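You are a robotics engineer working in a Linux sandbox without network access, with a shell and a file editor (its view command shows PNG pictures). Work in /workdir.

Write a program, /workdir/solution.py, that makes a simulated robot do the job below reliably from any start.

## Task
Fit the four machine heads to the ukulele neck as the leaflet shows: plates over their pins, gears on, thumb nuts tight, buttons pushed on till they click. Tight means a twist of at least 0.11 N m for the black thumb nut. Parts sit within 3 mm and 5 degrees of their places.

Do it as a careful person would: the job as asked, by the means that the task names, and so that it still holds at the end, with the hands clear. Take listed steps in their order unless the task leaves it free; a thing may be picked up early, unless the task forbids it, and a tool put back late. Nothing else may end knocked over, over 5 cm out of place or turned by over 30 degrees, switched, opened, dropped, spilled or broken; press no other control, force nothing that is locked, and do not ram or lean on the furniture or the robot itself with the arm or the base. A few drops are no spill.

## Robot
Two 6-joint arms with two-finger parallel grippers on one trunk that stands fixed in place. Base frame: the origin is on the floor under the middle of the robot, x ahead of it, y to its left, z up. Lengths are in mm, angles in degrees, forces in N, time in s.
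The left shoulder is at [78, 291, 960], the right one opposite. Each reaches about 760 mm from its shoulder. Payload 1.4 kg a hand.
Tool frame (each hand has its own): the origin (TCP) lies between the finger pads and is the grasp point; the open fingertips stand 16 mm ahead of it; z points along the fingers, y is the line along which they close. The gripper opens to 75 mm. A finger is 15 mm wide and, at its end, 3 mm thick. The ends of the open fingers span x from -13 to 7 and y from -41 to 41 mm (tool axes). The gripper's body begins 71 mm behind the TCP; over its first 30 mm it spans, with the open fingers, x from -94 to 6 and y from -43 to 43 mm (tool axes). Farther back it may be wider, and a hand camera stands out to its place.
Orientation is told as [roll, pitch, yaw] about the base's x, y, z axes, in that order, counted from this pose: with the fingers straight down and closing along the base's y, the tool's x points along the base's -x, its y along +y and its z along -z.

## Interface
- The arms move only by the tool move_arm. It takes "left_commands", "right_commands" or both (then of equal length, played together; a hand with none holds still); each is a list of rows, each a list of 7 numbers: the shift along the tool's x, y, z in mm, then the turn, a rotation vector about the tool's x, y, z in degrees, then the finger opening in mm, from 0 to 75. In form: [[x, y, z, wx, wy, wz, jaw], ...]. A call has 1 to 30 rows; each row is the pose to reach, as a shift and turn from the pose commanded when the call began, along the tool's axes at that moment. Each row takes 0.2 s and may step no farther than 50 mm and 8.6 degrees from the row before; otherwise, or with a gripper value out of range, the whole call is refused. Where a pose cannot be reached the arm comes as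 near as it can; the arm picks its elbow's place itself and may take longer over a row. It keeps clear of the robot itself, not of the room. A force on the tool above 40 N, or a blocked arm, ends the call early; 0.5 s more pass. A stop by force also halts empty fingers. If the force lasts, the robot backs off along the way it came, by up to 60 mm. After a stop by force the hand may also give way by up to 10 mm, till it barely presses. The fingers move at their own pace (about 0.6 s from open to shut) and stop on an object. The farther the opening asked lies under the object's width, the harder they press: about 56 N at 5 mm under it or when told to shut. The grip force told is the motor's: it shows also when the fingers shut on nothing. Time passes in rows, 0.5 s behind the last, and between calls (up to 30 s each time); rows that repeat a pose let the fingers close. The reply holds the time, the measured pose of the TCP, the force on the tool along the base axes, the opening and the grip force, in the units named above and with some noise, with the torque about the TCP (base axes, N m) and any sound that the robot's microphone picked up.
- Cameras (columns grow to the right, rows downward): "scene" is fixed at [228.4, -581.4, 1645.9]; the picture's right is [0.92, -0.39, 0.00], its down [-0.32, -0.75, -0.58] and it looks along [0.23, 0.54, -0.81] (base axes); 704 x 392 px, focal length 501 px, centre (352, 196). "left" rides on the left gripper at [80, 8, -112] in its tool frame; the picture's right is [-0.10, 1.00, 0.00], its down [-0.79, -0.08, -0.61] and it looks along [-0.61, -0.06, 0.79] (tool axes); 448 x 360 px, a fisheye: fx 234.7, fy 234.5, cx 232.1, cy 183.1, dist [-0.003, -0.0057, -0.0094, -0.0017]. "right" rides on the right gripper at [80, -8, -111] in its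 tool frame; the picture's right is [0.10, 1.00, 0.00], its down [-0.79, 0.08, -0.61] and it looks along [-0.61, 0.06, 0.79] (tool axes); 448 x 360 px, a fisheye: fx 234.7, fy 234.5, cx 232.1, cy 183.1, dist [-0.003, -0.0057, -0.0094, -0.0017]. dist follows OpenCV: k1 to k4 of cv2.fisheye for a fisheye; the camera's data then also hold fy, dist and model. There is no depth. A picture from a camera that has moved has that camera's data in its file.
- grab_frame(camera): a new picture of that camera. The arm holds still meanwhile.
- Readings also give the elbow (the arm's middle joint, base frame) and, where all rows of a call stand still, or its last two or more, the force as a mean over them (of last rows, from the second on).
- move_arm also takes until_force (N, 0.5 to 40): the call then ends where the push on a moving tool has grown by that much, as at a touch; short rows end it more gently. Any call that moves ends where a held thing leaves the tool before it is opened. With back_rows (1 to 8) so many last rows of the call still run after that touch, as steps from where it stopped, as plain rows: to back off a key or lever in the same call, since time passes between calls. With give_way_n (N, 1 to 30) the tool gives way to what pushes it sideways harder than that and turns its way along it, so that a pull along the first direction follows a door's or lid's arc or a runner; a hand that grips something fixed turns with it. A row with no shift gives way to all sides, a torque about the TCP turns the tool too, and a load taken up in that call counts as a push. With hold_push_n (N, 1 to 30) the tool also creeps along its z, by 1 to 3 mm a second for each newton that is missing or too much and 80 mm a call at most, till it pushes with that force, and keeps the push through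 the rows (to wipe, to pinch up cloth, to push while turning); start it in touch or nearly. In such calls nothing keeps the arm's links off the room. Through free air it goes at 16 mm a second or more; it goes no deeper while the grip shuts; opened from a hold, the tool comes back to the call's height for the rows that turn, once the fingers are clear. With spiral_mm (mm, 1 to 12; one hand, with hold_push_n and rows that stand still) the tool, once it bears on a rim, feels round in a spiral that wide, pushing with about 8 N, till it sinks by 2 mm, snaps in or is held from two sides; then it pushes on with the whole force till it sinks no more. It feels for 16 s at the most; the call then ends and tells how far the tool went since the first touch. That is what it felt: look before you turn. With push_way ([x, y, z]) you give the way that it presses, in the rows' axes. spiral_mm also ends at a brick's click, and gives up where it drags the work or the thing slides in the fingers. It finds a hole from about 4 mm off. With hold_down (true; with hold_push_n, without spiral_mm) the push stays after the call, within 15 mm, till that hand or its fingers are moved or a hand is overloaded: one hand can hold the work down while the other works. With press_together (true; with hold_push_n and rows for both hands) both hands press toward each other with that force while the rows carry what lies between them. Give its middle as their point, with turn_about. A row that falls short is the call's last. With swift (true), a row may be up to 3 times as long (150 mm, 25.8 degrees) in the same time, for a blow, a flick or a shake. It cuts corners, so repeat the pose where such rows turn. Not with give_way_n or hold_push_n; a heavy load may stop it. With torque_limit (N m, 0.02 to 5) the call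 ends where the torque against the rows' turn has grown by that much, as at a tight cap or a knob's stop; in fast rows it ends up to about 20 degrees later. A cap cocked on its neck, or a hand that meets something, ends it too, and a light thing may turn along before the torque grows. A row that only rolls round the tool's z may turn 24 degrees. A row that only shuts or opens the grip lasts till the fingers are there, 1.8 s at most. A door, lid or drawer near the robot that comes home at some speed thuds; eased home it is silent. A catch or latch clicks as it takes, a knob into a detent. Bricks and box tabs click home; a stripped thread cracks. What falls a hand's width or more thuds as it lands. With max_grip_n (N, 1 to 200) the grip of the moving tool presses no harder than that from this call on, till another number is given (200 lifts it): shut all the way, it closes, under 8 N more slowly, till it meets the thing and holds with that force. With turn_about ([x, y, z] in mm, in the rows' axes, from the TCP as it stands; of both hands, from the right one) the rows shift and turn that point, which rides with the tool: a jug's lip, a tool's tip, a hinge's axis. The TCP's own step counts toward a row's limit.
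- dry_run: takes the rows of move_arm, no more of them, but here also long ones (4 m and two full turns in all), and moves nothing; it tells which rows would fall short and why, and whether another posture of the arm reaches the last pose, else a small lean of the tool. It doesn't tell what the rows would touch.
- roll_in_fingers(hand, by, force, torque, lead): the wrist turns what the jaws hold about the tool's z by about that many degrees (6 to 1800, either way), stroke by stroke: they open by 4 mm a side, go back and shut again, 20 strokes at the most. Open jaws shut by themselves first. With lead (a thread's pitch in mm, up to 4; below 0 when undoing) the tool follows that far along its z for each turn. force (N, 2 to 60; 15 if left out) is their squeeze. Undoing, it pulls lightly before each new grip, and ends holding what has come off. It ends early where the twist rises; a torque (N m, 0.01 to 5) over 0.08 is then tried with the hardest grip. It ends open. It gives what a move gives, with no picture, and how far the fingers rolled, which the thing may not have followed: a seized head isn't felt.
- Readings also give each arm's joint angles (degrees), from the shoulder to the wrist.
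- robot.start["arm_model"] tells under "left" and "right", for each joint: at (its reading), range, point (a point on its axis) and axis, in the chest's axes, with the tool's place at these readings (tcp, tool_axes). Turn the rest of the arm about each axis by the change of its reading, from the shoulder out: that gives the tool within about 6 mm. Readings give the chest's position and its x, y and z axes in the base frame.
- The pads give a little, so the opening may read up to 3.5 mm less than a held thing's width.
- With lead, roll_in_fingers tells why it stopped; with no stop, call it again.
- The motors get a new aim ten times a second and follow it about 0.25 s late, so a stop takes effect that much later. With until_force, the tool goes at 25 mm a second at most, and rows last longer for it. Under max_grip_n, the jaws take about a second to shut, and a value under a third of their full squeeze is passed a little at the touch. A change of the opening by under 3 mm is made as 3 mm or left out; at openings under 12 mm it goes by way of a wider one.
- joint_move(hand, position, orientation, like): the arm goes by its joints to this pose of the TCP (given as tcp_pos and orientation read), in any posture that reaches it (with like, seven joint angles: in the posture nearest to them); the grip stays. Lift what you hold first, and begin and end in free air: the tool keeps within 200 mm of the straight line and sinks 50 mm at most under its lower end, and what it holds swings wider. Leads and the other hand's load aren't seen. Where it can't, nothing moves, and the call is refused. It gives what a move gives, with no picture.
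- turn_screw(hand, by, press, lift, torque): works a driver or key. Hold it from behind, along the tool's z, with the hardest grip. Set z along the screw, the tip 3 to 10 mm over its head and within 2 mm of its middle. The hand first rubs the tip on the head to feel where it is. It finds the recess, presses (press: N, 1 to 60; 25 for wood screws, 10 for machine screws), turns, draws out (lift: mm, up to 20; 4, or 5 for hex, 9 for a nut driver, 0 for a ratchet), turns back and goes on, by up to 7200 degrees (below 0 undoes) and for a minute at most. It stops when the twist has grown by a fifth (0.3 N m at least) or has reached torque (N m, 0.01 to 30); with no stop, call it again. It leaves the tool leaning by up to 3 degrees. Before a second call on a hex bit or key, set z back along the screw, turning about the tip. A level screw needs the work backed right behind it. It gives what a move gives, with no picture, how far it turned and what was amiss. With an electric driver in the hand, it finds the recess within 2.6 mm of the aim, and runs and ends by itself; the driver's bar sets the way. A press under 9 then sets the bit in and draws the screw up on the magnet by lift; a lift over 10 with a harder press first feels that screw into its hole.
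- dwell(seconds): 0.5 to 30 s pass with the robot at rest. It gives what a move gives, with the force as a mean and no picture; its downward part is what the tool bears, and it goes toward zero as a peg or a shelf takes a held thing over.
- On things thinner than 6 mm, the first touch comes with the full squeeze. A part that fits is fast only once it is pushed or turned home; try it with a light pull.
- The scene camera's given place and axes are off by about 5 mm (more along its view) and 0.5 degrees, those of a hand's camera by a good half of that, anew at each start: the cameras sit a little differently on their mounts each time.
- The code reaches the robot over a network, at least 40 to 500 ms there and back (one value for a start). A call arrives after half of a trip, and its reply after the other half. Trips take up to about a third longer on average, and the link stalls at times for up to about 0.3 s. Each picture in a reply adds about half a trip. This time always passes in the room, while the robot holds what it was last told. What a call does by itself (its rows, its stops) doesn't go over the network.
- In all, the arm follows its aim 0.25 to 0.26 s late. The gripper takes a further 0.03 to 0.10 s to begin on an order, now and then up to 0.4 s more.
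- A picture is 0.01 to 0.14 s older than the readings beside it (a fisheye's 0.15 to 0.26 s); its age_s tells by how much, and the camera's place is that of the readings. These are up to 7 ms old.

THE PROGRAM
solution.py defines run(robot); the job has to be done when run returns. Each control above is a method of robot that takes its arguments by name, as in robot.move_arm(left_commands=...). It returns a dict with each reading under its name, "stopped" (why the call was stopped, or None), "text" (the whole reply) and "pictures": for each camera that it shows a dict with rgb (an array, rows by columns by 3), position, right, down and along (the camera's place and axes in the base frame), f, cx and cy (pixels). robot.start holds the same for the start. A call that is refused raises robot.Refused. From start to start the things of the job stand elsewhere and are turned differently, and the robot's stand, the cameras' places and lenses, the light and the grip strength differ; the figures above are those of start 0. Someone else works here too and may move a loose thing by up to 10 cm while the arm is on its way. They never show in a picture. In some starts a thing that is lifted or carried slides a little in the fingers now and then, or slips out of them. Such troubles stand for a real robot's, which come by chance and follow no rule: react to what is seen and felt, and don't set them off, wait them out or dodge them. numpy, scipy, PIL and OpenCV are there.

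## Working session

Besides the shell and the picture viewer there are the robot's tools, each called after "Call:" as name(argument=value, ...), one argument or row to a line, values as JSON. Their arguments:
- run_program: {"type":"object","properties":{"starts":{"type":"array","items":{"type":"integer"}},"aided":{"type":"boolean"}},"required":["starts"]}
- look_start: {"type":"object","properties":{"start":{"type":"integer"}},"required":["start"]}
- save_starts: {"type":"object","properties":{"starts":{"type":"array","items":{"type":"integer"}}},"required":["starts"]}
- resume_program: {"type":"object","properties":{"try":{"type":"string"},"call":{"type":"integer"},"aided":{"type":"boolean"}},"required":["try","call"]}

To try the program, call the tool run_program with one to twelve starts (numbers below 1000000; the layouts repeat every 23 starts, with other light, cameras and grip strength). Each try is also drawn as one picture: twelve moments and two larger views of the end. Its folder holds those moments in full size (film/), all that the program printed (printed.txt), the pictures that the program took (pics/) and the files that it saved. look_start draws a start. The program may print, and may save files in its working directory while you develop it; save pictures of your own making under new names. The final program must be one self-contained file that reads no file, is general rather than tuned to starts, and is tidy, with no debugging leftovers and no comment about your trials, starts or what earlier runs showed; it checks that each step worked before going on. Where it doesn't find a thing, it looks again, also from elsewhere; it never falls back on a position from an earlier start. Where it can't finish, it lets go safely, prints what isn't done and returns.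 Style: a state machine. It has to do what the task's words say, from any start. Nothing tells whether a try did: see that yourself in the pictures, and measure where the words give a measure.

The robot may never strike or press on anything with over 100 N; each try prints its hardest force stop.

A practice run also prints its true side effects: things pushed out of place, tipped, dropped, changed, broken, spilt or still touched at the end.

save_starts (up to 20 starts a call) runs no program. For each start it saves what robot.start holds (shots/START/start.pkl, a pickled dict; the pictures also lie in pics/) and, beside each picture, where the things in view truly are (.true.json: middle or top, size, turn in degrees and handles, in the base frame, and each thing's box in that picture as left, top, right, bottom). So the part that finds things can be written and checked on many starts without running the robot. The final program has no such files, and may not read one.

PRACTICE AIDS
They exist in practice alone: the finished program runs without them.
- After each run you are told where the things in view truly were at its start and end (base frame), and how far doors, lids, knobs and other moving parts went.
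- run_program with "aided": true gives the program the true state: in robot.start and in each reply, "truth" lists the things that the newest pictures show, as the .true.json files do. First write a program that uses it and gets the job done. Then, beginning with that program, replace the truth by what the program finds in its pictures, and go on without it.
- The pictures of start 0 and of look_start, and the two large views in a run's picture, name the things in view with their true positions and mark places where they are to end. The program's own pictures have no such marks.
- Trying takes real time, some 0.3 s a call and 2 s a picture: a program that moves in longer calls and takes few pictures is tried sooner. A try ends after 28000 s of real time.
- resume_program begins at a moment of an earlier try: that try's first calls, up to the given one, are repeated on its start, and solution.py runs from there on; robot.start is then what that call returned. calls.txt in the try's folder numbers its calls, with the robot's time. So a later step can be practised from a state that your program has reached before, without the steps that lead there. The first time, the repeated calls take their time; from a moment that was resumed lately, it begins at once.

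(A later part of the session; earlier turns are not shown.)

```bash
cd /workdir && grep -v "line up\|lower\|coax\|STATE\|pick off\|gap\|set down" runs/035_start83/notes.txt | cut -c1-230 | head -60; tail -qn1 out/mock/*.txt | tr '\n' ';'; grep -L "All four" out/mock/*.txt
```

```text
[2 t=4]   see fingers ok sup 0.86 n 101 sur 0.8 [ 0.95  1.81  0.38 -0.09 -0.02 -0.02]
[4 t=8]   see fingers ok sup 0.98 n 100 sur 1.1 [-0.44 -1.67  1.98  0.08 -0.12  0.18]
[6 t=13]   see fingers ok sup 0.88 n 101 sur 0.5 [ 0.01  0.02  0.01  0.06 -0.13  0.03]
[8 t=18]   see fingers ok sup 0.97 n 100 sur 0.6 [ 0.02  0.01  0.08 -0.05 -0.14  0.04]
[8 t=18] neck 0.6851187 442.0 -346.0 780.0 -45
[11 t=27]   see neck ok sup 0.96 n 174 sur 1.2 [-9.33 -9.02  6.13  0.31 -2.01  3.48]
[13 t=33]   see neck ok sup 0.85 n 136 sur 1.9 [-2.42  2.56  1.23 -2.54  0.44 -1.  ]
[15 t=39]   see neck ok sup 0.99 n 168 sur 1.1 [-2.32  3.46  1.45  0.35  0.18 -0.27]
[19 t=52]   see neck ok sup 0.93 n 134 sur 1.4 [ -5.24  23.38 -13.14  -0.67   2.32   3.86]
[21 t=56]   see neck ok sup 0.84 n 105 sur 1.0 [-1.55  0.3  -5.87  0.04  0.62 -0.09]
[23 t=61]   see neck ok sup 0.71 n 127 sur 1.6 [-0.55 -6.85  1.57 -0.63  0.48 -0.37]
[23 t=61] leaflet [ 59.47 -38.39 -49.8    0.     0.     6.  ] 167.52641
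[25 t=70]   see neck ok sup 0.87 n 90 sur 1.1 [ 0.57 -3.1   0.11 -0.19  0.11 -0.22]
[27 t=74]   see neck ok sup 0.72 n 107 sur 0.8 [-1.34 -1.73 -0.41 -0.18  0.2  -0.11]
[29 t=81]   see neck NO sup 0.70 n 27 sur 0.6 [ 1.75  2.49 -0.86  0.22  0.05  0.27]
[31 t=87]   see neck ok sup 0.92 n 137 sur 1.0 [ 1.19 -0.49  0.48 -0.1   0.08  0.07]
[33 t=92]   see neck ok sup 0.80 n 44 sur 0.6 [-0.53 -0.66 -1.14 -0.03  0.12 -0.05]
[36 t=101]   see neck ok sup 0.97 n 206 sur 2.8 [-2.44 -0.98  3.53 -0.16  0.36  0.13]
[38 t=106]   see neck ok sup 0.69 n 215 sur 1.6 [ 0.83  0.26  0.08 -0.08  0.58  0.25]
[51 t=144] leaflet [ 58.4  -35.31 -49.8    0.    -0.     5.2 ] 281.8679
[51 t=144] SURVEYED ('nut', 1.0, 449.0, -78.0) ('button', 1.0, 273.0, -259.0) ('button', 1.0, 417.0, -205.0) ('button', 1.0, 361.0, -231.0) ('button', 1.0, 419.0, -127.0) ('gear', 0.99, 347.0, -120.0) ('nut', 0.99, 563.0, -217.0) 
[51 t=144] PUSH AT 1 [  0. 100.   0.  38.] 20.0
[53 t=179]   see neck ok sup 0.99 n 105 sur 1.3 [-0.04 -0.88  0.59 -0.25 -0.08  0.14]
[54 t=184] LEAF -10.0 -9.75 [ 0.2 -0.1  0.2]
[55 t=186] LEAF -5.0 -5.1 [-0.2 -1.  -0.8]
[56 t=189] LEAF 0.0 -1.95 [-1.4  0.9  0.7]
[57 t=192] LEAF 5.0 3.74 [-1.6  0.1  1.9]
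[58 t=195] LEAF 10.0 7.24 [-0.6  0.6  2. ]
[59 t=198] LEAF 15.0 14.08 [-3.   1.6  3.3]
[60 t=201] LEAF 20.0 21.2 [-1.9  1.5  2.2]
[62 t=204]   see neck ok sup 0.97 n 106 sur 1.4 [-0.67  0.78  0.14 -0.01 -0.08  0.21]
[62 t=204]   see leaflet NO sup 0.94 n 181 sur 7.7 [ 3.02 -1.18  3.16 -0.34 -0.62  0.68]
[62 t=204] LEAFLET [ 79.63 -33.96 -49.8    0.     0.     5.21]
[62 t=204] PLAN gear aside [ 392.3  -278.75  744.7 ] right 105.0 -10.0 False 17.15 4.92 [396.  -78.  740.7] 0 0
[65 t=217]   see neck ok sup 0.97 n 155 sur 2.0 [-1.51 -0.36  0.52 -0.22  0.23 -0.21]
[65 t=217]   see gear ok sup 0.58 n 55 sur 0.5 [ 2.06 -0.26  0.06  0.02  0.01  0.02]
[65 t=217] confirm gear 0.51 0.36 [-0.03  0.77  0.    0.    0.   -0.  ] True
[67 t=220]   see neck ok sup 0.95 n 148 sur 2.0 [-0.6  -0.1   0.41 -0.04  0.12  0.02]
[67 t=220]   see gear NO sup 0.20 n 55 sur 0.4 [-0.06  0.09  0.04  0.01  0.01  0.01]
[67 t=220]   see gear NO sup 0.20 n 55 sur 0.4 [-0.06  0.09  0.04  0.01  0.01  0.01]
[67 t=220] TROUBLE the brass gear has gone
[69 t=226] PLAN gear aside [ 393.56 -278.9   747.21] right 105.0 -10.0 False 18.45 6.21 [396.   -78.   743.21] 0 0
[71 t=231]   see neck ok sup 0.98 n 154 sur 2.3 [ 0.78 -0.85  0.1  -0.03 -0.07 -0.23]
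[71 t=231]   see gear ok sup 0.65 n 52 sur 0.2 [ 0.05  0.    0.04  0.01  0.   -0.01]
[71 t=231] confirm gear 0.63 0.42 [-0.13  0.58  0.    0.    0.   -0.  ] True
[73 t=235]   see neck ok sup 0.92 n 152 sur 4.7 [-1.11  0.97  0.08  0.03  0.13  0.21]
[73 t=235]   see gear NO sup 0.15 n 53 sur 0.5 [-0.06  0.1   0.05  0.01  0.01  0.  ]
[73 t=235]   see gear NO sup 0.15 n 53 sur 0.5 [-0.06  0.1   0.05  0.01  0.01  0.  ]
[73 t=235] TROUBLE the brass gear has gone
[78 t=248]   see neck ok sup 0.95 n 205 sur 1.2 [-0.47 -0.94  0.14 -0.22  0.22 -0.11]
[80 t=255]   see neck ok sup 0.79 n 212 sur 1.3 [ 1.12  0.21 -0.03 -0.1  -0.24 -0.06]
[83 t=266]   see neck ok sup 0.64 n 211 sur 1.1 [-0.26 -0.15  0.6  -0.09  0.13 -0.16]
[86 t=276]   see neck ok sup 0.86 n 105 sur 0.8 [-0.72  0.25 -0.69  0.05  0.06 -0.1 ]
[89 t=286]   see neck ok sup 0.92 n 220 sur 0.9 [ 0.46 -0.39  0.04 -0.14  0.01 -0.02]
[92 t=296]   see neck ok sup 0.93 n 123 sur 0.9 [ 0.67 -0.32  0.52  0.06 -0.05 -0.21]
[92 t=296] FOUND ('gear', 0.91, 393.0, -277.0) ('gear', 0.9, 519.0, -139.0)
[92 t=296] PLAN gear aside [ 392.89 -277.02  747.58] right 105.0 -5.0 False 18.0 6.18 [396.   -78.   743.58] 0 0
[95 t=310]   see neck ok sup 0.92 n 154 sur 0.6 [ 0.02 -0.5   0.22 -0.04 -0.02 -0.08]
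[95 t=310]   see gear ok sup 0.64 n 47 sur 0.4 [ 0.78 -1.33  0.04  0.01  0.   -0.05]
[95 t=310] confirm gear 0.64 0.47 [-0.05  0.26  0.    0.    0.   -0.  ] True
sim 2220 cpu 97;sim 2172 cpu 44;sim 1984 cpu 67;sim 2073 cpu 43;sim 2073 cpu 65;sim 2053 cpu 46;sim 2156 cpu 73;sim 2114 cpu 44;sim 1987 cpu 35;sim 2070 cpu 38;sim 2102 cpu 41;sim 2078 cpu 45;sim 2175 cpu 67;sim 2200 cpu 101;sim 2166 cpu 78;sim 2065 cpu 43;sim 2011 cpu 47;sim 1974 cpu 92;sim 2160 cpu 109;sim 2039 cpu 45;sim 1987 cpu 36;sim 2211 cpu 66;sim 2113 cpu 59;
```

```bash
cd /workdir && grep -v "line up\|lower\|coax\|STATE\|pick off\|gap\|set down\|see neck\|touch" runs/035_start24/notes.txt | cut -c1-420 | sed -n '8,200p' | grep -v "see button\|see plate ok" | tail -60
```

```text
[129 t=434] PLAN plate 0 [ 463.83 -269.58  742.39] right 0.0 25.0 True 7.69 3.55 [539.06  -1.37 786.1 ] 0 0
[131 t=440] confirm plate 0.82 0.51 [-0.09 -0.    0.    0.    0.   -2.02] True
[153 t=486] AFTER plate [ 0.42 -0.07  0.29  0.18  1.15  0.41]
[153 t=486] PLAN plate 1 [ 443.31 -190.98  742.16] right 0.0 15.0 True 7.83 2.72 [540.08 -68.19 785.92] 0 0
[156 t=494] confirm plate 0.87 0.57 [-0.08 -0.02  0.    0.    0.    0.03] True
[173 t=532] AFTER plate [ 0.16 -0.22  0.05  0.11  0.65 -0.27]
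[173 t=532] PLAN plate 2 [ 379.67 -270.79  741.92] right 0.0 5.0 False 23.23 2.38 [ 380.   -201.75  735.77] 0 0
[176 t=544] confirm plate 0.92 0.6 [0.14 0.03 0.   0.   0.   0.03] True
[189 t=577] PLAN plate 2 [ 383.63 -212.83  741.85] left 180.0 35.0 True 14.46 4.38 [585.08   1.13 785.61] 0 0
[193 t=590] confirm plate 0.78 0.59 [0.   0.04 0.   0.   0.   0.04] True
[215 t=644] AFTER plate [ 0.1  -0.16 -0.05  0.08 -0.17 -0.1 ]
[215 t=644] PLAN plate 3 [ 432.76 -122.78  742.17] right 0.0 10.0 False 35.5 17.19 [ 443.   -231.75  736.02] 0 0
[219 t=660] confirm plate 0.86 0.56 [-0.13 -0.03  0.    0.    0.   -0.38] True
[231 t=691] PLAN plate 3 [ 447.13 -243.14  741.99] right 180.0 30.0 True 11.95 4.12 [587.43 -65.19 785.73] 0 0
[234 t=701] confirm plate 0.84 0.59 [-0.26  0.07  0.    0.    0.    0.01] True
[242 t=718] TROUBLE the right arm ended early: stopped in row 12 (right hand): the held thing left the tool; the commanded pose is now the measured one
[250 t=738] FOUND ('plate', 0.84, 421.0, -204.0)
[250 t=738] PLAN plate 3 [ 420.64 -203.87  742.17] right 180.0 30.0 True 12.46 4.64 [587.58 -64.76 785.92] 0 0
[252 t=748] confirm plate 0.87 0.63 [-0.38  0.03  0.    0.    0.   -0.02] True
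[274 t=794]   see plate NO sup 0.54 n 133 sur 3.3 [-0.87 -0.12  0.75 -0.25 -0.56 -0.3 ]
[285 t=827] FOUND ('plate', 0.65, 575.0, 6.0)
[285 t=827] AFTER plate [ -0.5  -71.71   4.51   0.96   3.85 177.27]
[285 t=827] PLAN plate aside [574.51   6.01 796.28] right 0.0 35.0 False 39.71 16.88 [425.05 137.9  735.91] 0 0
[291 t=851] TROUBLE the fingers did not close on the machine head plate
[300 t=876] FOUND ('plate', 0.69, 550.0, 53.0)
[300 t=876] PLAN plate aside [549.86  52.84 813.54] left 0.0 30.0 False 22.91 5.02 [435.83 132.77 735.95] 0 0
[302 t=888]   see plate NO sup 0.24 n 136 sur 7.3 [ 5.61 -0.41  5.27  9.33 -4.44  6.8 ]
[308 t=903] FOUND ('plate', 0.71, 550.0, -93.0) ('plate', 0.61, 535.0, 23.0)
[308 t=903] PLAN plate aside [550.46 -93.32 791.95] right 180.0 20.0 False 26.34 11.35 [ 439.   -200.25  736.  ] 0 0
[311 t=923]   see plate NO sup 0.23 n 95 sur 1.9 [ 1.01  2.23 -0.04 -0.31 -1.99  1.53]
[318 t=942] FOUND ('plate', 0.73, 599.0, -63.0)
[318 t=942] PLAN plate aside [599.19 -63.31 791.92] right 180.0 30.0 False 39.42 19.69 [ 428.23 -179.17  735.99] 0 0
[333 t=988] PLAN plate 3 [ 434.06 -188.64  742.34] right 180.0 30.0 True 16.52 8.73 [587.28 -64.4  786.19] 0 0
[335 t=994] confirm plate 0.86 0.55 [ 0.17 -0.03  0.    0.    0.    0.  ] True
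[357 t=1042]   see plate NO sup 0.48 n 127 sur 2.9 [-0.82 -0.45  0.52 -0.21 -0.5  -0.13]
[367 t=1074] FOUND ('plate', 0.75, 599.0, -61.0) ('plate', 0.69, 572.0, 5.0)
[367 t=1074] AFTER plate [ 0.08 -1.42  0.49  2.42 -0.49  1.73]
[367 t=1074] PLAN gear 0 [379.61 178.13 740.48] left 0.0 -30.0 True inf 2.3 [539.89   2.68 788.41] 0 0
[367 t=1074] PLAN gear squeeze [379.61 178.13 740.48] left 0.0 -30.0 True inf 2.3
[367 t=1074] TROUBLE no hand can take the brass gear to its place
[367 t=1074] PLAN gear 0 [442.08   9.33 740.48] left 0.0 -30.0 True inf 2.3 [539.89   2.68 788.41] 0 0
[367 t=1074] PLAN gear squeeze [442.08   9.33 740.48] left 0.0 -30.0 True inf 2.3
[367 t=1074] TROUBLE no hand can take the brass gear to its place
[367 t=1074] PLAN gear 0 [584.55  97.24 740.48] left 0.0 -30.0 True inf 4.8 [539.89   2.68 788.41] 0 0
[367 t=1074] PLAN gear squeeze [584.55  97.24 740.48] left 0.0 -30.0 True inf 4.38
[367 t=1074] TROUBLE no hand can take the brass gear to its place
[367 t=1074] PLAN gear 0 [572.63 232.41 740.48] left 0.0 -30.0 True inf 11.8 [539.89   2.68 788.41] 0 0
[367 t=1074] PLAN gear squeeze [572.63 232.41 740.48] left 0.0 -30.0 True inf 2.75
[367 t=1074] TROUBLE no hand can take the brass gear to its place
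[367 t=1074] PLAN gear 0 [379.61 178.13 740.48] left 0.0 -30.0 True inf 2.41 [539.89   2.68 788.41] 0 0
[367 t=1074] PLAN gear squeeze [379.61 178.13 740.48] left 0.0 -30.0 True inf 2.3
[367 t=1074] TROUBLE no hand can take the brass gear to its place
[375 t=1126] FOUND ('gear', 0.99, 383.0, 179.0)
[375 t=1126] PLAN gear 0 [442.08   9.33 740.81] left 0.0 -30.0 True inf 2.62 [539.87   2.69 788.74] 0 0
[375 t=1126] PLAN gear squeeze [442.08   9.33 740.81] left 0.0 -30.0 True inf 2.3
[375 t=1126] TROUBLE no hand can take the brass gear to its place
[382 t=1159] FOUND ('gear', 0.92, 585.0, 104.0) ('gear', 0.88, 443.0, 13.0)
[382 t=1159] PLAN gear 0 [585.08 103.71 741.08] left 0.0 -30.0 True inf 4.22 [539.86   2.69 789.  ] 0 0
[382 t=1159] PLAN gear squeeze [585.08 103.71 741.08] left 0.0 -30.0 True inf 4.0
[382 t=1159] TROUBLE no hand can take the brass gear to its place
```

View /workdir/runs/035_start24/film.png

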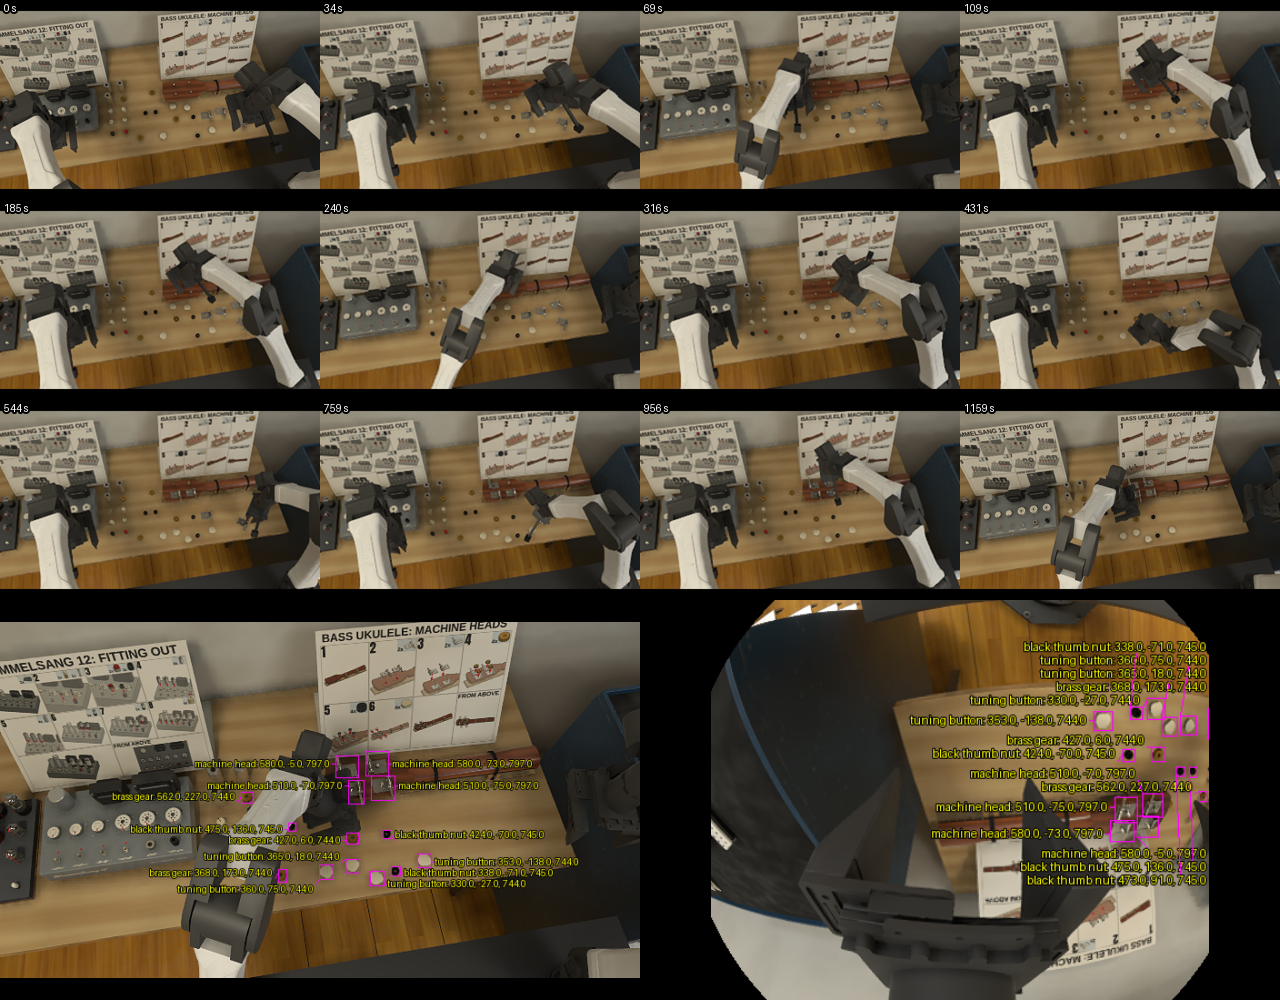

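```bash
cd /workdir && sed -n '/^\[27[0-9] /,/^\[292 /p' runs/035_start24/notes.txt | cut -c1-200; grep "^\[35[5-9]\|^\[36[0-7]" runs/035_start24/notes.txt | cut -c1-200; cat dev/src/73_parts.py dev/src/86_stock.py; cat dev/pics.py
```

```text
[270 t=786] lower 6.6 0 [-0.16  0.33  4.93 -0.13 -0.11  0.16] [ 0.1  0.7 -0.2]
[271 t=790] lower 0 3 [-0.11  0.4   0.88 -0.27 -0.13  0.01] [-1.2 -0.5  3. ]
[271 t=790] STATE release
[273 t=794] STATE check
[274 t=794]   see neck ok sup 0.85 n 190 sur 0.6 [ 0.06  0.08 -0.02 -0.03 -0.04 -0.05]
[274 t=794]   see plate NO sup 0.54 n 133 sur 3.3 [-0.87 -0.12  0.75 -0.25 -0.56 -0.3 ]
[275 t=799] STATE look_closer
[277 t=805]   see neck ok sup 0.78 n 200 sur 3.6 [ 3.59  1.33  2.2   0.25 -0.68  0.12]
[279 t=810]   see neck ok sup 0.68 n 123 sur 1.1 [-0.06 -1.58 -0.4  -0.1   0.05 -0.15]
[282 t=819]   see neck ok sup 0.80 n 116 sur 1.1 [ 0.03 -1.48 -0.5  -0.11  0.06 -0.08]
[285 t=827]   see neck ok sup 0.78 n 130 sur 1.4 [-0.26 -1.74 -0.61 -0.05  0.09 -0.27]
[285 t=827] FOUND ('plate', 0.65, 575.0, 6.0)
[285 t=827] AFTER plate [ -0.5  -71.71   4.51   0.96   3.85 177.27]
[285 t=827] STATE choose
[285 t=827] STATE approach
[285 t=827] PLAN plate aside [574.51   6.01 796.28] right 0.0 35.0 False 39.71 16.88 [425.05 137.9  735.91] 0 0
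[287 t=843]   see neck ok sup 0.85 n 190 sur 1.3 [-0.06  0.78  0.94  0.02 -0.11 -0.02]
[287 t=843]   see plate ok sup 0.54 n 101 sur 2.7 [-1.85 -1.38 -1.2  -2.73 -3.02  4.39]
[287 t=843] STATE pick
[289 t=846]   see neck ok sup 0.76 n 187 sur 1.1 [-0.43 -0.55 -0.26 -0.06  0.08 -0.11]
[289 t=846]   see plate ok sup 0.48 n 91 sur 2.5 [ 0.61 -0.58 -0.74 -0.02  0.72 -0.58]
[290 t=849] pick off [ -8.24   1.06 -10.89  -0.32  -0.5   -0.06]
[291 t=851] gap 0.0 39.2
[291 t=851] TROUBLE the fingers did not close on the machine head plate
[291 t=851] STATE recover
[293 t=856] STATE find_again
[296 t=867]   see neck ok sup 0.54 n 95 sur 0.6 [-0.76  0.15 -0.31  0.05  0.05 -0.03]
[298 t=871]   see neck ok sup 0.57 n 105 sur 0.3 [ 0.21 -0.19  0.03  0.02 -0.05 -0.02]
[300 t=876]   see neck ok sup 0.72 n 103 sur 0.5 [ 0.48  0.14  0.07 -0.05 -0.01  0.1 ]
[300 t=876] FOUND ('plate', 0.69, 550.0, 53.0)
[300 t=876] STATE choose
[300 t=876] STATE approach
[300 t=876] PLAN plate aside [549.86  52.84 813.54] left 0.0 30.0 False 22.91 5.02 [435.83 132.77 735.95] 0 0
[302 t=888]   see neck ok sup 0.48 n 167 sur 0.6 [-0.48  0.08  0.12  0.02  0.05  0.01]
[302 t=888]   see plate NO sup 0.24 n 136 sur 7.3 [ 5.61 -0.41  5.27  9.33 -4.44  6.8 ]
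[302 t=888] STATE find_again
[304 t=893]   see neck ok sup 0.48 n 91 sur 0.8 [ 0.9   0.68 -0.17  0.04 -0.03  0.13]
[306 t=897]   see neck ok sup 0.63 n 123 sur 0.4 [-0.33  0.   -0.46  0.06  0.06 -0.03]
[308 t=903]   see neck ok sup 0.74 n 107 sur 0.7 [ 0.72 -0.36  0.58 -0.1  -0.09  0.08]
[308 t=903] FOUND ('plate', 0.71, 550.0, -93.0) ('plate', 0.61, 535.0, 23.0)
[308 t=903] STATE choose
[308 t=903] STATE approach
[308 t=903] PLAN plate aside [550.46 -93.32 791.95] right 180.0 20.0 False 26.34 11.35 [ 439.   -200.25  736.  ] 0 0
[311 t=923]   see neck ok sup 0.79 n 163 sur 0.7 [-0.21  0.24  0.37 -0.04 -0.04  0.06]
[311 t=923]   see plate NO sup 0.23 n 95 sur 1.9 [ 1.01  2.23 -0.04 -0.31 -1.99  1.53]
[311 t=923] STATE find_again
[314 t=933]   see neck ok sup 0.83 n 114 sur 1.0 [-1.47 -0.24 -0.73 -0.09  0.2   0.04]
[316 t=937]   see neck ok sup 0.80 n 109 sur 0.8 [-0.24 -1.   -0.36 -0.1   0.07 -0.05]
[318 t=942]   see neck ok sup 0.86 n 131 sur 0.9 [ 0.25  1.02  0.26 -0.01 -0.05  0.15]
[318 t=942] FOUND ('plate', 0.73, 599.0, -63.0)
[318 t=942] STATE choose
[318 t=942] STATE approach
[318 t=942] PLAN plate aside [599.19 -63.31 791.92] right 180.0 30.0 False 39.42 19.69 [ 428.23 -179.17  735.99] 0 0
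[321 t=958]   see neck ok sup 0.83 n 168 sur 1.0 [-0.32 -0.35  0.39 -0.06  0.04  0.1 ]
[321 t=958]   see plate ok sup 0.59 n 127 sur 1.7 [-2.   -0.54  0.38 -2.43 -0.33 -0.54]
[321 t=958] STATE pick
[323 t=961]   see neck ok sup 0.84 n 156 sur 0.6 [-0.25  0.04 -0.06  0.    0.04 -0.05]
[323 t=961]   see plate ok sup 0.55 n 133 sur 1.1 [-0.25  0.06 -0.27 -0.21 -0.68 -0.13]
[324 t=964] pick off [-0.27  0.54 -0.22 -0.24  0.02 -0.07]
[325 t=966] gap 6.1 54.7
[328 t=972]   see neck ok sup 0.87 n 184 sur 2.8 [ 2.14  0.16  2.26  0.11 -0.44 -0.03]
[328 t=972]   see plate ok sup 0.56 n 113 sur 1.2 [-0.58 -0.16  0.04 -0.28 -0.52 -0.71]
[328 t=972] STATE restage
[330 t=978]   see neck ok sup 0.64 n 55 sur 0.9 [-0.72  0.9  -0.54 -0.02  0.09  0.14]
[330 t=978]   see plate ok sup 0.71 n 115 sur 3.0 [ 0.91  0.1  -0.08  0.1  -0.55  0.24]
[331 t=983] set down at -0.01 [0.6 0.  3.2]
[333 t=988] STATE choose
[333 t=988] STATE approach
[333 t=988] PLAN plate 3 [ 434.06 -188.64  742.34] right 180.0 30.0 True 16.52 8.73 [587.28 -64.4  786.19] 0 0
[335 t=994]   see neck ok sup 0.65 n 57 sur 0.6 [-0.53  0.31 -0.47 -0.04  0.08  0.08]
[335 t=994]   see plate ok sup 0.87 n 139 sur 0.8 [ 0.36  0.22  0.17  0.04 -0.09  1.8 ]
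[335 t=994] confirm plate 0.86 0.55 [ 0.17 -0.03  0.    0.    0.    0.  ] True
[335 t=994] STATE pick
[337 t=998]   see neck ok sup 0.68 n 46 sur 0.4 [ 0.24  0.1   0.39  0.03 -0.05 -0.01]
[337 t=998]   see plate ok sup 0.86 n 144 sur 1.7 [ 0.04  0.11  0.35  0.1  -0.08 -0.43]
[338 t=1002] touch -0.48
[339 t=1005] pick off [ 0.43  0.1  -0.5  -0.07 -0.08 -0.  ]
[340 t=1007] gap 6.1 55.4
[342 t=1008]   see neck ok sup 0.67 n 62 sur 0.8 [-0.22  0.67  0.09 -0.01 -0.02  0.1 ]
[342 t=1008]   see plate ok sup 0.80 n 113 sur 0.7 [ 0.35  0.07 -0.1  -0.3  -0.24  0.23]
[342 t=1008] STATE bring
[344 t=1015]   see neck ok sup 0.82 n 173 sur 0.8 [-0.17 -0.74  0.05 -0.06  0.07  0.01]
[344 t=1015]   see plate ok sup 0.68 n 114 sur 2.2 [-0.35 -0.16  0.01 -0.21 -0.51 -0.12]
[344 t=1015] line up [ 2.28 -1.    9.44 -0.1  -0.85  0.14]
[346 t=1018]   see neck ok sup 0.85 n 142 sur 1.2 [-0.32  0.37  0.13  0.03  0.02 -0.06]
[346 t=1018]   see plate ok sup 0.64 n 113 sur 1.4 [-0.02 -0.06  0.11 -0.16 -0.26 -0.08]
[346 t=1018] line up [ 1.05  0.56 -2.5   0.11 -0.77 -0.01]
[348 t=1021]   see neck ok sup 0.87 n 140 sur 0.9 [-0.31 -0.28 -0.26 -0.04  0.06 -0.04]
[348 t=1021]   see plate ok sup 0.66 n 113 sur 1.2 [ 0.07 -0.05  0.14 -0.09 -0.14 -0.05]
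[348 t=1021] line up [ 0.89  0.25 -3.39 -0.14 -0.34  0.02]
[350 t=1024]   see neck ok sup 0.81 n 141 sur 0.7 [ 0.02 -0.04  0.15  0.02 -0.01 -0.03]
[350 t=1024]   see plate ok sup 0.65 n 113 sur 0.9 [ 0.07 -0.03  0.1  -0.1  -0.12 -0.02]
[350 t=1024] line up [ 0.94  0.2  -3.15 -0.08 -0.37 -0.08]
[351 t=1027] STATE put_on
[352 t=1030] lower 13 0 [ 0.89  0.28 12.65  0.12 -0.4   0.11] [-0.7 -0.8 -0.3]
[353 t=1033] lower 6.6 0 [ 0.02  0.15  6.65  0.11 -0.09  0.  ] [-0.6 -0.5 -1. ]
[354 t=1037] lower 0 3 [ 0.32 -0.01  1.14 -0.29 -0.2   0.02] [ 0.3 -0.2  2.9]
[354 t=1037] STATE release
[356 t=1042] STATE check
[357 t=1042]   see neck ok sup 0.80 n 157 sur 1.2 [-0.52  0.39 -0.03  0.04  0.06 -0.06]
[357 t=1042]   see plate NO sup 0.48 n 127 sur 2.9 [-0.82 -0.45  0.52 -0.21 -0.5  -0.13]
[359 t=1050] STATE look_closer
[361 t=1057]   see neck ok sup 0.65 n 125 sur 0.7 [ 0.18 -1.   -0.31 -0.06  0.01 -0.09]
[364 t=1066]   see neck ok sup 0.82 n 116 sur 0.7 [-0.23 -0.82 -0.41 -0.09  0.07  0.01]
[367 t=1074]   see neck ok sup 0.77 n 133 sur 1.2 [-0.41 -1.26 -0.57 -0.01  0.09 -0.23]
[367 t=1074] FOUND ('plate', 0.75, 599.0, -61.0) ('plate', 0.69, 572.0, 5.0)
[367 t=1074] AFTER plate [ 0.08 -1.42  0.49  2.42 -0.49  1.73]
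[367 t=1074] STATE accept
[367 t=1074] STATE choose
[367 t=1074] STATE approach
[367 t=1074] PLAN gear 0 [379.61 178.13 740.48] left 0.0 -30.0 True inf 2.3 [539.89   2.68 788.41] 0 0
[367 t=1074] PLAN gear squeeze [379.61 178.13 740.48] left 0.0 -30.0 True inf 2.3
[367 t=1074] TROUBLE no hand can take the brass gear to its place
[367 t=1074] STATE recover
[367 t=1074] STATE choose
[367 t=1074] STATE approach
[367 t=1074] PLAN gear 0 [442.08   9.33 740.48] left 0.0 -30.0 True inf 2.3 [539.89   2.68 788.41] 0 0
[367 t=1074] PLAN gear squeeze [442.08   9.33 740.48] left 0.0 -30.0 True inf 2.3
[367 t=1074] TROUBLE no hand can take the brass gear to its place
[367 t=1074] STATE recover
[367 t=1074] STATE choose
[367 t=1074] STATE approach
[367 t=1074] PLAN gear 0 [584.55  97.24 740.48] left 0.0 -30.0 True inf 4.8 [539.89   2.68 788.41] 0 0
[367 t=1074] PLAN gear squeeze [584.55  97.24 740.48] left 0.0 -30.0 True inf 4.38
[367 t=1074] TROUBLE no hand can take the brass gear to its place
[367 t=1074] STATE recover
[367 t=1074] STATE choose
[367 t=1074] STATE approach
[367 t=1074] PLAN gear 0 [572.63 232.41 740.48] left 0.0 -30.0 True inf 11.8 [539.89   2.68 788.41] 0 0
[367 t=1074] PLAN gear squeeze [572.63 232.41 740.48] left 0.0 -30.0 True inf 2.75
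[367 t=1074] TROUBLE no hand can take the brass gear to its place
[367 t=1074] STATE recover
[367 t=1074] STATE choose
[367 t=1074] STATE approach
[367 t=1074] PLAN gear 0 [379.61 178.13 740.48] left 0.0 -30.0 True inf 2.41 [539.89   2.68 788.41] 0 0
[367 t=1074] PLAN gear squeeze [379.61 178.13 740.48] left 0.0 -30.0 True inf 2.3
[367 t=1074] TROUBLE no hand can take the brass gear to its place
[367 t=1074] STATE recover
[367 t=1074] STATE find_again
[370 t=1113]   see neck ok sup 0.59 n 104 sur 0.2 [ 0.23 -0.03  0.44  0.   -0.03  0.  ]
[372 t=1119]   see neck ok sup 0.88 n 57 sur 0.6 [-0.84 -0.63 -0.19  0.01  0.05 -0.11]
[375 t=1126]   see neck ok sup 0.89 n 50 sur 0.5 [-0.69 -0.39 -0.76  0.02  0.14 -0.07]
[375 t=1126] FOUND ('gear', 0.99, 383.0, 179.0)
[375 t=1126] STATE choose
[375 t=1126] STATE approach
[375 t=1126] PLAN gear 0 [442.08   9.33 740.81] left 0.0 -30.0 True inf 2.62 [539.87   2.69 788.74] 0 0
[375 t=1126] PLAN gear squeeze [442.08   9.33 740.81] left 0.0 -30.0 True inf 2.3
[375 t=1126] TROUBLE no hand can take the brass gear to its place
[375 t=1126] STATE recover
[375 t=1126] STATE find_again
[378 t=1146]   see neck ok sup 0.64 n 98 sur 0.2 [ 0.07 -0.05  0.07  0.02 -0.02 -0.02]
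[380 t=1152]   see neck ok sup 0.67 n 80 sur 0.9 [-0.81 -1.15  0.12 -0.    0.03 -0.18]
[382 t=1159]   see neck ok sup 0.53 n 128 sur 0.6 [ 0.14  0.24  0.48 -0.02  0.    0.08]
[382 t=1159] FOUND ('gear', 0.92, 585.0, 104.0) ('gear', 0.88, 443.0, 13.0)
[382 t=1159] STATE choose
[382 t=1159] STATE approach
[382 t=1159] PLAN gear 0 [585.08 103.71 741.08] left 0.0 -30.0 True inf 4.22 [539.86   2.69 789.  ] 0 0
[382 t=1159] PLAN gear squeeze [585.08 103.71 741.08] left 0.0 -30.0 True inf 4.0
[382 t=1159] TROUBLE no hand can take the brass gear to its place
[382 t=1159] STATE report
[356 t=1042] STATE check
[357 t=1042]   see neck ok sup 0.80 n 157 sur 1.2 [-0.52  0.39 -0.03  0.04  0.06 -0.06]
[357 t=1042]   see plate NO sup 0.48 n 127 sur 2.9 [-0.82 -0.45  0.52 -0.21 -0.5  -0.13]
[359 t=1050] STATE look_closer
[361 t=1057]   see neck ok sup 0.65 n 125 sur 0.7 [ 0.18 -1.   -0.31 -0.06  0.01 -0.09]
[364 t=1066]   see neck ok sup 0.82 n 116 sur 0.7 [-0.23 -0.82 -0.41 -0.09  0.07  0.01]
[367 t=1074]   see neck ok sup 0.77 n 133 sur 1.2 [-0.41 -1.26 -0.57 -0.01  0.09 -0.23]
[367 t=1074] FOUND ('plate', 0.75, 599.0, -61.0) ('plate', 0.69, 572.0, 5.0)
[367 t=1074] AFTER plate [ 0.08 -1.42  0.49  2.42 -0.49  1.73]
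[367 t=1074] STATE accept
[367 t=1074] STATE choose
[367 t=1074] STATE approach
[367 t=1074] PLAN gear 0 [379.61 178.13 740.48] left 0.0 -30.0 True inf 2.3 [539.89   2.68 788.41] 0 0
[367 t=1074] PLAN gear squeeze [379.61 178.13 740.48] left 0.0 -30.0 True inf 2.3
[367 t=1074] TROUBLE no hand can take the brass gear to its place
[367 t=1074] STATE recover
[367 t=1074] STATE choose
[367 t=1074] STATE approach
[367 t=1074] PLAN gear 0 [442.08   9.33 740.48] left 0.0 -30.0 True inf 2.3 [539.89   2.68 788.41] 0 0
[367 t=1074] PLAN gear squeeze [442.08   9.33 740.48] left 0.0 -30.0 True inf 2.3
[367 t=1074] TROUBLE no hand can take the brass gear to its place
[367 t=1074] STATE recover
[367 t=1074] STATE choose
[367 t=1074] STATE approach
[367 t=1074] PLAN gear 0 [584.55  97.24 740.48] left 0.0 -30.0 True inf 4.8 [539.89   2.68 788.41] 0 0
[367 t=1074] PLAN gear squeeze [584.55  97.24 740.48] left 0.0 -30.0 True inf 4.38
[367 t=1074] TROUBLE no hand can take the brass gear to its place
[367 t=1074] STATE recover
[367 t=1074] STATE choose
[367 t=1074] STATE approach
[367 t=1074] PLAN gear 0 [572.63 232.41 740.48] left 0.0 -30.0 True inf 11.8 [539.89   2.68 788.41] 0 0
[367 t=1074] PLAN gear squeeze [572.63 232.41 740.48] left 0.0 -30.0 True inf 2.75
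[367 t=1074] TROUBLE no hand can take the brass gear to its place
[367 t=1074] STATE recover
[367 t=1074] STATE choose
[367 t=1074] STATE approach
[367 t=1074] PLAN gear 0 [379.61 178.13 740.48] left 0.0 -30.0 True inf 2.41 [539.89   2.68 788.41] 0 0
[367 t=1074] PLAN gear squeeze [379.61 178.13 740.48] left 0.0 -30.0 True inf 2.3
[367 t=1074] TROUBLE no hand can take the brass gear to its place
[367 t=1074] STATE recover
[367 t=1074] STATE find_again


# ------------------------------------------------------------------------------- finding parts

@dataclass
class Find:
    """A loose part that the pictures show."""
    kind: str
    shape: Shape
    pose: np.ndarray
    support: float = 0.0
    snugness: float = 0.0

    @property
    def middle(self):
        return carry(self.pose, self.shape.middle)


# For each kind: the radius that it fills on the bench and the ring round it that it leaves free.
BLOBS = {"plate": (14, 30, 36), "gear": (9, 16, 21), "nut": (7, 14, 19), "button": (10, 18, 23)}


def blobs(shop, views, kind, centre, reach, level):
    """Places at a level where the views have a patch of this kind's colour and size, best first."""
    steps = span(reach + 40, 2.0)
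    cells = grid(centre[0] + steps, centre[1] + steps, [level + (2 if kind == "plate" else 5)])
    total, count = np.zeros((2, len(cells)), np.float32)
    for view in views:
        near = np.flatnonzero(np.linalg.norm(cells - view.camera[:3, 3], axis=1) < 600)
        colour, shown = view.colours(cells[near])
        weight = shown * unscreened(shop, view.camera[:3, 3], cells[near]) * (300 / np.linalg.norm(cells[near] - view.camera[:3, 3], axis=1)) ** 4
        if kind == "plate":
            total[near] += weight * (1 - likeness("bench", colour)) * (1 - likeness("wood", colour)) * ramp(colour[:, 1], 0.08, -0.02)
        else:
            total[near] += weight * likeness(SHAPES[kind].solids[0].material, colour)
        count[near] += weight
    share, seen = ((value / (count + 0.01)).reshape(len(steps), -1) for value in (total, count))
    inner, low, high = BLOBS[kind]
    radii = np.linalg.norm(grid(span(high, 2.0), span(high, 2.0)), axis=1).reshape(len(span(high, 2.0)), -1)
    disc, ring = ((mask / mask.sum()).astype(np.float32) for mask in (radii <= inner, (radii >= low) & (radii <= high)))
    merit = cv2.filter2D(share, -1, disc) / np.maximum(cv2.filter2D(seen, -1, disc), 0.8) - cv2.filter2D(share, -1, ring)
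    peaks = np.flatnonzero((merit > 0.3) & (merit == cv2.dilate(merit, np.ones((inner + 1, inner + 1), np.uint8))))
    peaks = peaks[np.abs(cells[peaks, :2] - centre[:2]).max(1) <= reach]
    return cells[peaks[np.argsort(-merit.ravel()[peaks])]]


def likely_places(shop, views, kind, centre, reach):
    """Where a part of a kind may lie: on the bench round a place, or fallen on the headstock."""
    low = blobs(shop, views, kind, centre, reach, shop.bench.pose[2, 3])
    behind_leaflet = box_distance(carry(inverse(shop.leaflet.pose), low)[:, :2], (0, -210), (999, 210)) < 0
    over_top = shop.heights.at(shop.heights.spread(~shop.heights.top), low) < 25
    taken, high = [part.middle for part in shop.parts if part.kind == kind and part.parent is shop.neck], []
    for level in (2, 12):
        for place in blobs(shop, views, kind, shop.neck.pose[:3, 3], 100, shop.neck.pose[2, 3] + level):
            if shop.on_headstock(place) and all(np.linalg.norm((place - other)[:2]) > 11 for other in taken + high):
                high.append(place)
    return [*low[(shop.beside_neck(low) > -4) & over_top & ~behind_leaflet][:14], *high[:5]]


def fit_lying(trackers, poses, turns):
    """The pose on the bench, near one of those given, that suits the pictures best, and its sightings."""
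    shifts = np.pad(grid(span(5, 1.7), span(5, 1.7)), ((0, 0), (0, 4)))
    cov, fits = np.diag(np.square([2.5, 2.5, 0.5, 0.1, 0.1, 8 * turns])), []
    for pose in best_trials(trackers[:2], poses, shifts)[:5]:
        sightings = [(tracker.fit(into @ pose, into @ pose, cov, (3, 2, 1.5)), into) for tracker, into in trackers]
        sightings = [(sighting, twist_of(inverse(into @ pose) @ sighting.pose)) for sighting, into in sightings if sighting.count >= 12]
        if sightings:
            twist = np.average([twist for _, twist in sightings], axis=0, weights=[sighting.count ** 2 for sighting, _ in sightings])
            fits.append((pose @ twisted(twist * (1, 1, 0, 0, 0, 1)), [sighting for sighting, _ in sightings]))
    return fits


def fit_perched(trackers, poses, turns):
    """Like fit_lying on the headstock, where a part may lean and lie high. Only all pictures together tell its depth."""
    shifts = np.pad(grid(span(9, 3), span(9, 3), (0, 4, 8, 12, 16)), ((0, 0), (0, 3)))
    random, fits = np.random.default_rng(0), []
    for pose in best_trials(trackers, poses, shifts)[:2]:
        spread = np.diag(np.square([2.5, 2.5, 3, 12, 12, 10 * turns]))
        for _ in range(4):
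            twists = random.multivariate_normal(np.zeros(6), spread, 300, check_valid="ignore")
            best = twists[np.argsort(-sum(tracker.scores(into @ pose, twists) for tracker, into in trackers))[:20]]
            pose, spread = pose @ twisted(best.mean(0)), np.cov(best.T) + 0.1 * spread
        cov = np.diag(np.square([0.8, 0.8, 0.8, 3, 3, 3 * turns]))
        for _ in range(2):
            sightings = [tracker.fit(into @ pose, into @ pose, cov, (3, 2, 1.5)) for tracker, into in trackers]
            pull = sum(sighting.information @ twist_of(inverse(into @ pose) @ sighting.pose) - sighting.pull
                       for sighting, (_, into) in zip(sightings, trackers))
            pose = pose @ twisted(np.linalg.solve(np.eye(6) + cov @ sum(sighting.information for sighting in sightings), cov @ pull))
        fits.append((pose, sightings))
    return fits


def best_trials(trackers, poses, shifts):
    """Each pose moved by the shift that suits the pictures best, the best pose first."""
    merits = np.array([sum(tracker.scores(into @ pose, shifts, 2.0) for tracker, into in trackers) for pose in poses])
    return (poses @ twisted(shifts[merits.argmax(1)]))[np.argsort(-merits.max(1))]


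def identify(shop, views, kind, place, shape):
    """Fit a shape with its origin near a place, in the nearest views that show it."""
    known, perched = shop.part_at(place, kind), shop.on_headstock(place)
    views = sorted((view for view in views if view.colours(place[None])[1][0] and (view.anchored or not perched)), key=lambda view: (
        not unscreened(shop, view.camera[:3, 3], place[None] + (0, 0, 2))[0], np.linalg.norm(view.camera[:3, 3] - place)))
    trackers = [(shop.tracker(view, shape, known), inverse(view.camera)) for view in views[:4]]
    yaws = np.arange(0, 180, 15) if shape is TIPPED_SHAPES.get(kind) else np.arange(0, 360, 360 if KINDS[kind].is_round else 10)
    poses = flat(*place[:2], (shop.neck if perched else shop.bench).pose[2, 3]) @ spin(2, yaws)
    finds = [Find(kind, shape, flat(*place))]
    for pose, sightings in (fit_perched if perched else fit_lying)(trackers, poses, len(yaws) > 1) if trackers else []:
        if perched and shop.overlap(shape, pose) > 3:
            continue
        marks = [(sighting.support, sighting.snugness) for sighting in sightings]
        finds.append(Find(kind, shape, pose, *np.average(marks, axis=0, weights=[sighting.count ** 2 + 1 for sighting in sightings])))
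    return max(finds, key=lambda find: find.snugness)


def appraise(shop, views, kind, place, was_tipped=False):
    """Like identify. What has newly come to a place may lie on its side; what a taller cap fits better is no nut."""
    find = identify(shop, views, kind, place, SHAPES[kind])
    is_new = shop.on_headstock(place) or shop.heights.at(shop.heights.bare, place)
    if was_tipped or kind in TIPPED_SHAPES and find.support < 0.9 and is_new:
        tipped = identify(shop, views, kind, place, TIPPED_SHAPES[kind])
        if tipped.snugness > find.snugness + (-0.08 if was_tipped else 0.08) and tipped.support > 0.6:
            find = tipped
    if kind == "nut" and not shop.on_headstock(place) and identify(shop, views, kind, place, TALL_CAP).snugness > find.snugness:
        find.support *= 0.33
    return find


def detect(shop, views, kinds, centre, reach):
    """The parts that the views show round a place, the surest first, no two in one spot."""
    finds = [appraise(shop, views, kind, place) for kind in kinds for place in likely_places(shop, views, kind, centre, reach)]
    kept = []
    for find in sorted(finds, key=lambda find: -find.support):
        apart = all(np.linalg.norm(find.middle - other.middle) > (16 if find.kind == other.kind == "nut" else 22) for other in kept)
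        at_straps = box_distance(carry(inverse(shop.neck.pose), find.middle)[:2], (-30, -400), (30, -110)) < 4
        if apart and not at_straps and find.support > (0.6 if shop.on_headstock(find.middle) else 0.3):
            kept.append(find)
    return kept


# ------------------------------------------------------------------------------- keeping stock

LIKELY = 0.55  # the trust above which a find is taken for a part


def adopt(shop, part, find, doubt):
    part.kind, part.shape = find.kind, find.shape
    lay(shop, part, find.pose, doubt)


def take_stock(shop, views, kinds, centre, reach):
    """Note the parts that the views show round a place. Returns the likely ones among them."""
    found = []
    for find in detect(shop, views, kinds, centre, reach):
        part = shop.part_at(find.middle, find.kind)
        if part is None or part in found:
            part = Thing(shop.belief, find.kind, find.shape, shop.bench, np.eye(4), np.zeros(6))
            shop.parts.append(part)
        elif part.parent is not shop.bench or (part.kind != find.kind and part.trust > find.support):
            continue
        part.trust = find.support
        adopt(shop, part, find, 1)
        found.append(part)
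    shop.heights.leave_out(shop.loose(KINDS, 0.6))
    return [part for part in found if part.trust > LIKELY]


def look_round(shop, kinds, centre, reach, enough):
    """Take new views round a place, with one arm and then the other, until they show enough."""
    cells = bench_cells(shop)
    cells = cells[np.linalg.norm(cells[:, :2] - centre[:2], axis=1) < reach]
    wanted, views, found = np.full(len(cells), 3.0), [], []
    for arm in shop.nearest_first(centre):
        shop.park(shop.other(arm))
        if shop.beside_neck(centre) < 40:
            views += orbit(shop, arm, (150, 190), 95, 3)
        views += cover(shop, arm, cells, wanted, 2 + reach // 150, shop.random.uniform(110, 190))
        found = take_stock(shop, views, kinds, centre, reach)
        note("FOUND", *[(part.kind, round(float(part.trust), 2), *part.middle[:2].round().tolist()) for part in found])  # dev
        if enough(found):
            break
    return found


def look_all_over(shop, kinds, enough):
    """Look first where the headstock hides the bench, then over all of it. Returns whether that has shown enough."""
    return any(enough(look_round(shop, kinds, shop.neck.pose[:3, 3], reach, enough)) for reach in (150, 480))


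def newly_found(shop, kind, place):
    """Look round a place for parts of a kind that were not known."""
    known = shop.loose([kind])

    def new(found):
        return [part for part in found if part not in known]

    return new(look_round(shop, [kind], place, 150, new))


def confirm(shop, view, part, doubt=1):
    """Make sure from close by that a part lies where it is thought to, which way up, and how it is turned."""
    if not shop.shows(view, part):
        return part.is_shy
    if not shop.on_bench(part):
        return shop.measure(view, part, 0.4) or part.is_shy
    seen = shop.measure(view, part, slack=doubt * lying_doubt(shop, part)) or part.kind == "gear" and shop.measure(view, part, 0.3)
    find = appraise(shop, [view], part.kind, part.pose[:3, 3], part.is_tipped)
    note("confirm", part.kind, find.support, find.snugness, twist_of(inverse(part.pose) @ find.pose), find.shape is part.shape)  # dev
    turned = not traits(part).is_round and abs(wrap(yaw_of(find.pose) - yaw_of(part.pose))) > 15
    if (turned or find.shape is not part.shape) and find.support > 0.7:
        adopt(shop, part, find, 0.5)
    return find.support > (0.35 * (part.kind != "gear") if seen else 0.6) or part.is_shy


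def resting_place(shop, arm):
    """A pose on a bare spot of the bench to which the hand can bring what it holds.

    A part that was taken on its side is leaned so far that it falls flat."""
    part = arm.held
    spots = free_spots(shop, part)
    options = grid(np.arange(len(spots)), HEADINGS, (-55, -42, 42, 55) if part.is_tipped else [0])
    middle = frame(part.shape.middle)
    poses = spot_poses(shop, part, spots, options) @ middle @ spin(1, options[:, 2]) @ inverse(middle)
    poses[:, 2, 3] += shop.bench.pose[2, 3] - carry(poses, part.shape.corners)[..., 2].min(-1)
    hands = hand_for(arm, poses)
    cost = awkwardness(shop, arm, [hands, raised(hands, HOVER)], traits(part).opening, part)
    if not np.isfinite(cost.min(initial=np.inf)):
        raise Trouble("there is no place to lay the part down")
    return poses[(cost + np.linalg.norm(twist_of(inverse(arm.pose) @ hands), axis=1) / 100 - np.abs(options[:, 2]) / 5).argmin()]
"python3 dev/pics.py RUN half call ... -> crops round the fingertips"
from lib import *
d=glob.glob(f'/workdir/runs/{sys.argv[1]}*')[0];h=int(sys.argv[2]);start,log=pickle.load(open(d+'/log.pkl','rb'))
files=sorted((f for f in glob.glob(d+'/pics/*.png') if '/000_' not in f),key=lambda f:int(f.split('/')[-1].split('_')[0]))
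calls=[n for n,l in enumerate(log,1) if l[0]=='grab_frame'];ims=[]
for a in sys.argv[3:]:
    k=min(range(len(calls)),key=lambda i:abs(calls[i]-int(a)));im=cv2.imread(files[k])[...,::-1]
    ims.append(label(overlay(im,np.array([[232,168.]]),300 if h<150 else 375,False,h),str(calls[k])))
sheet(ims,5 if h<150 else 4)
```

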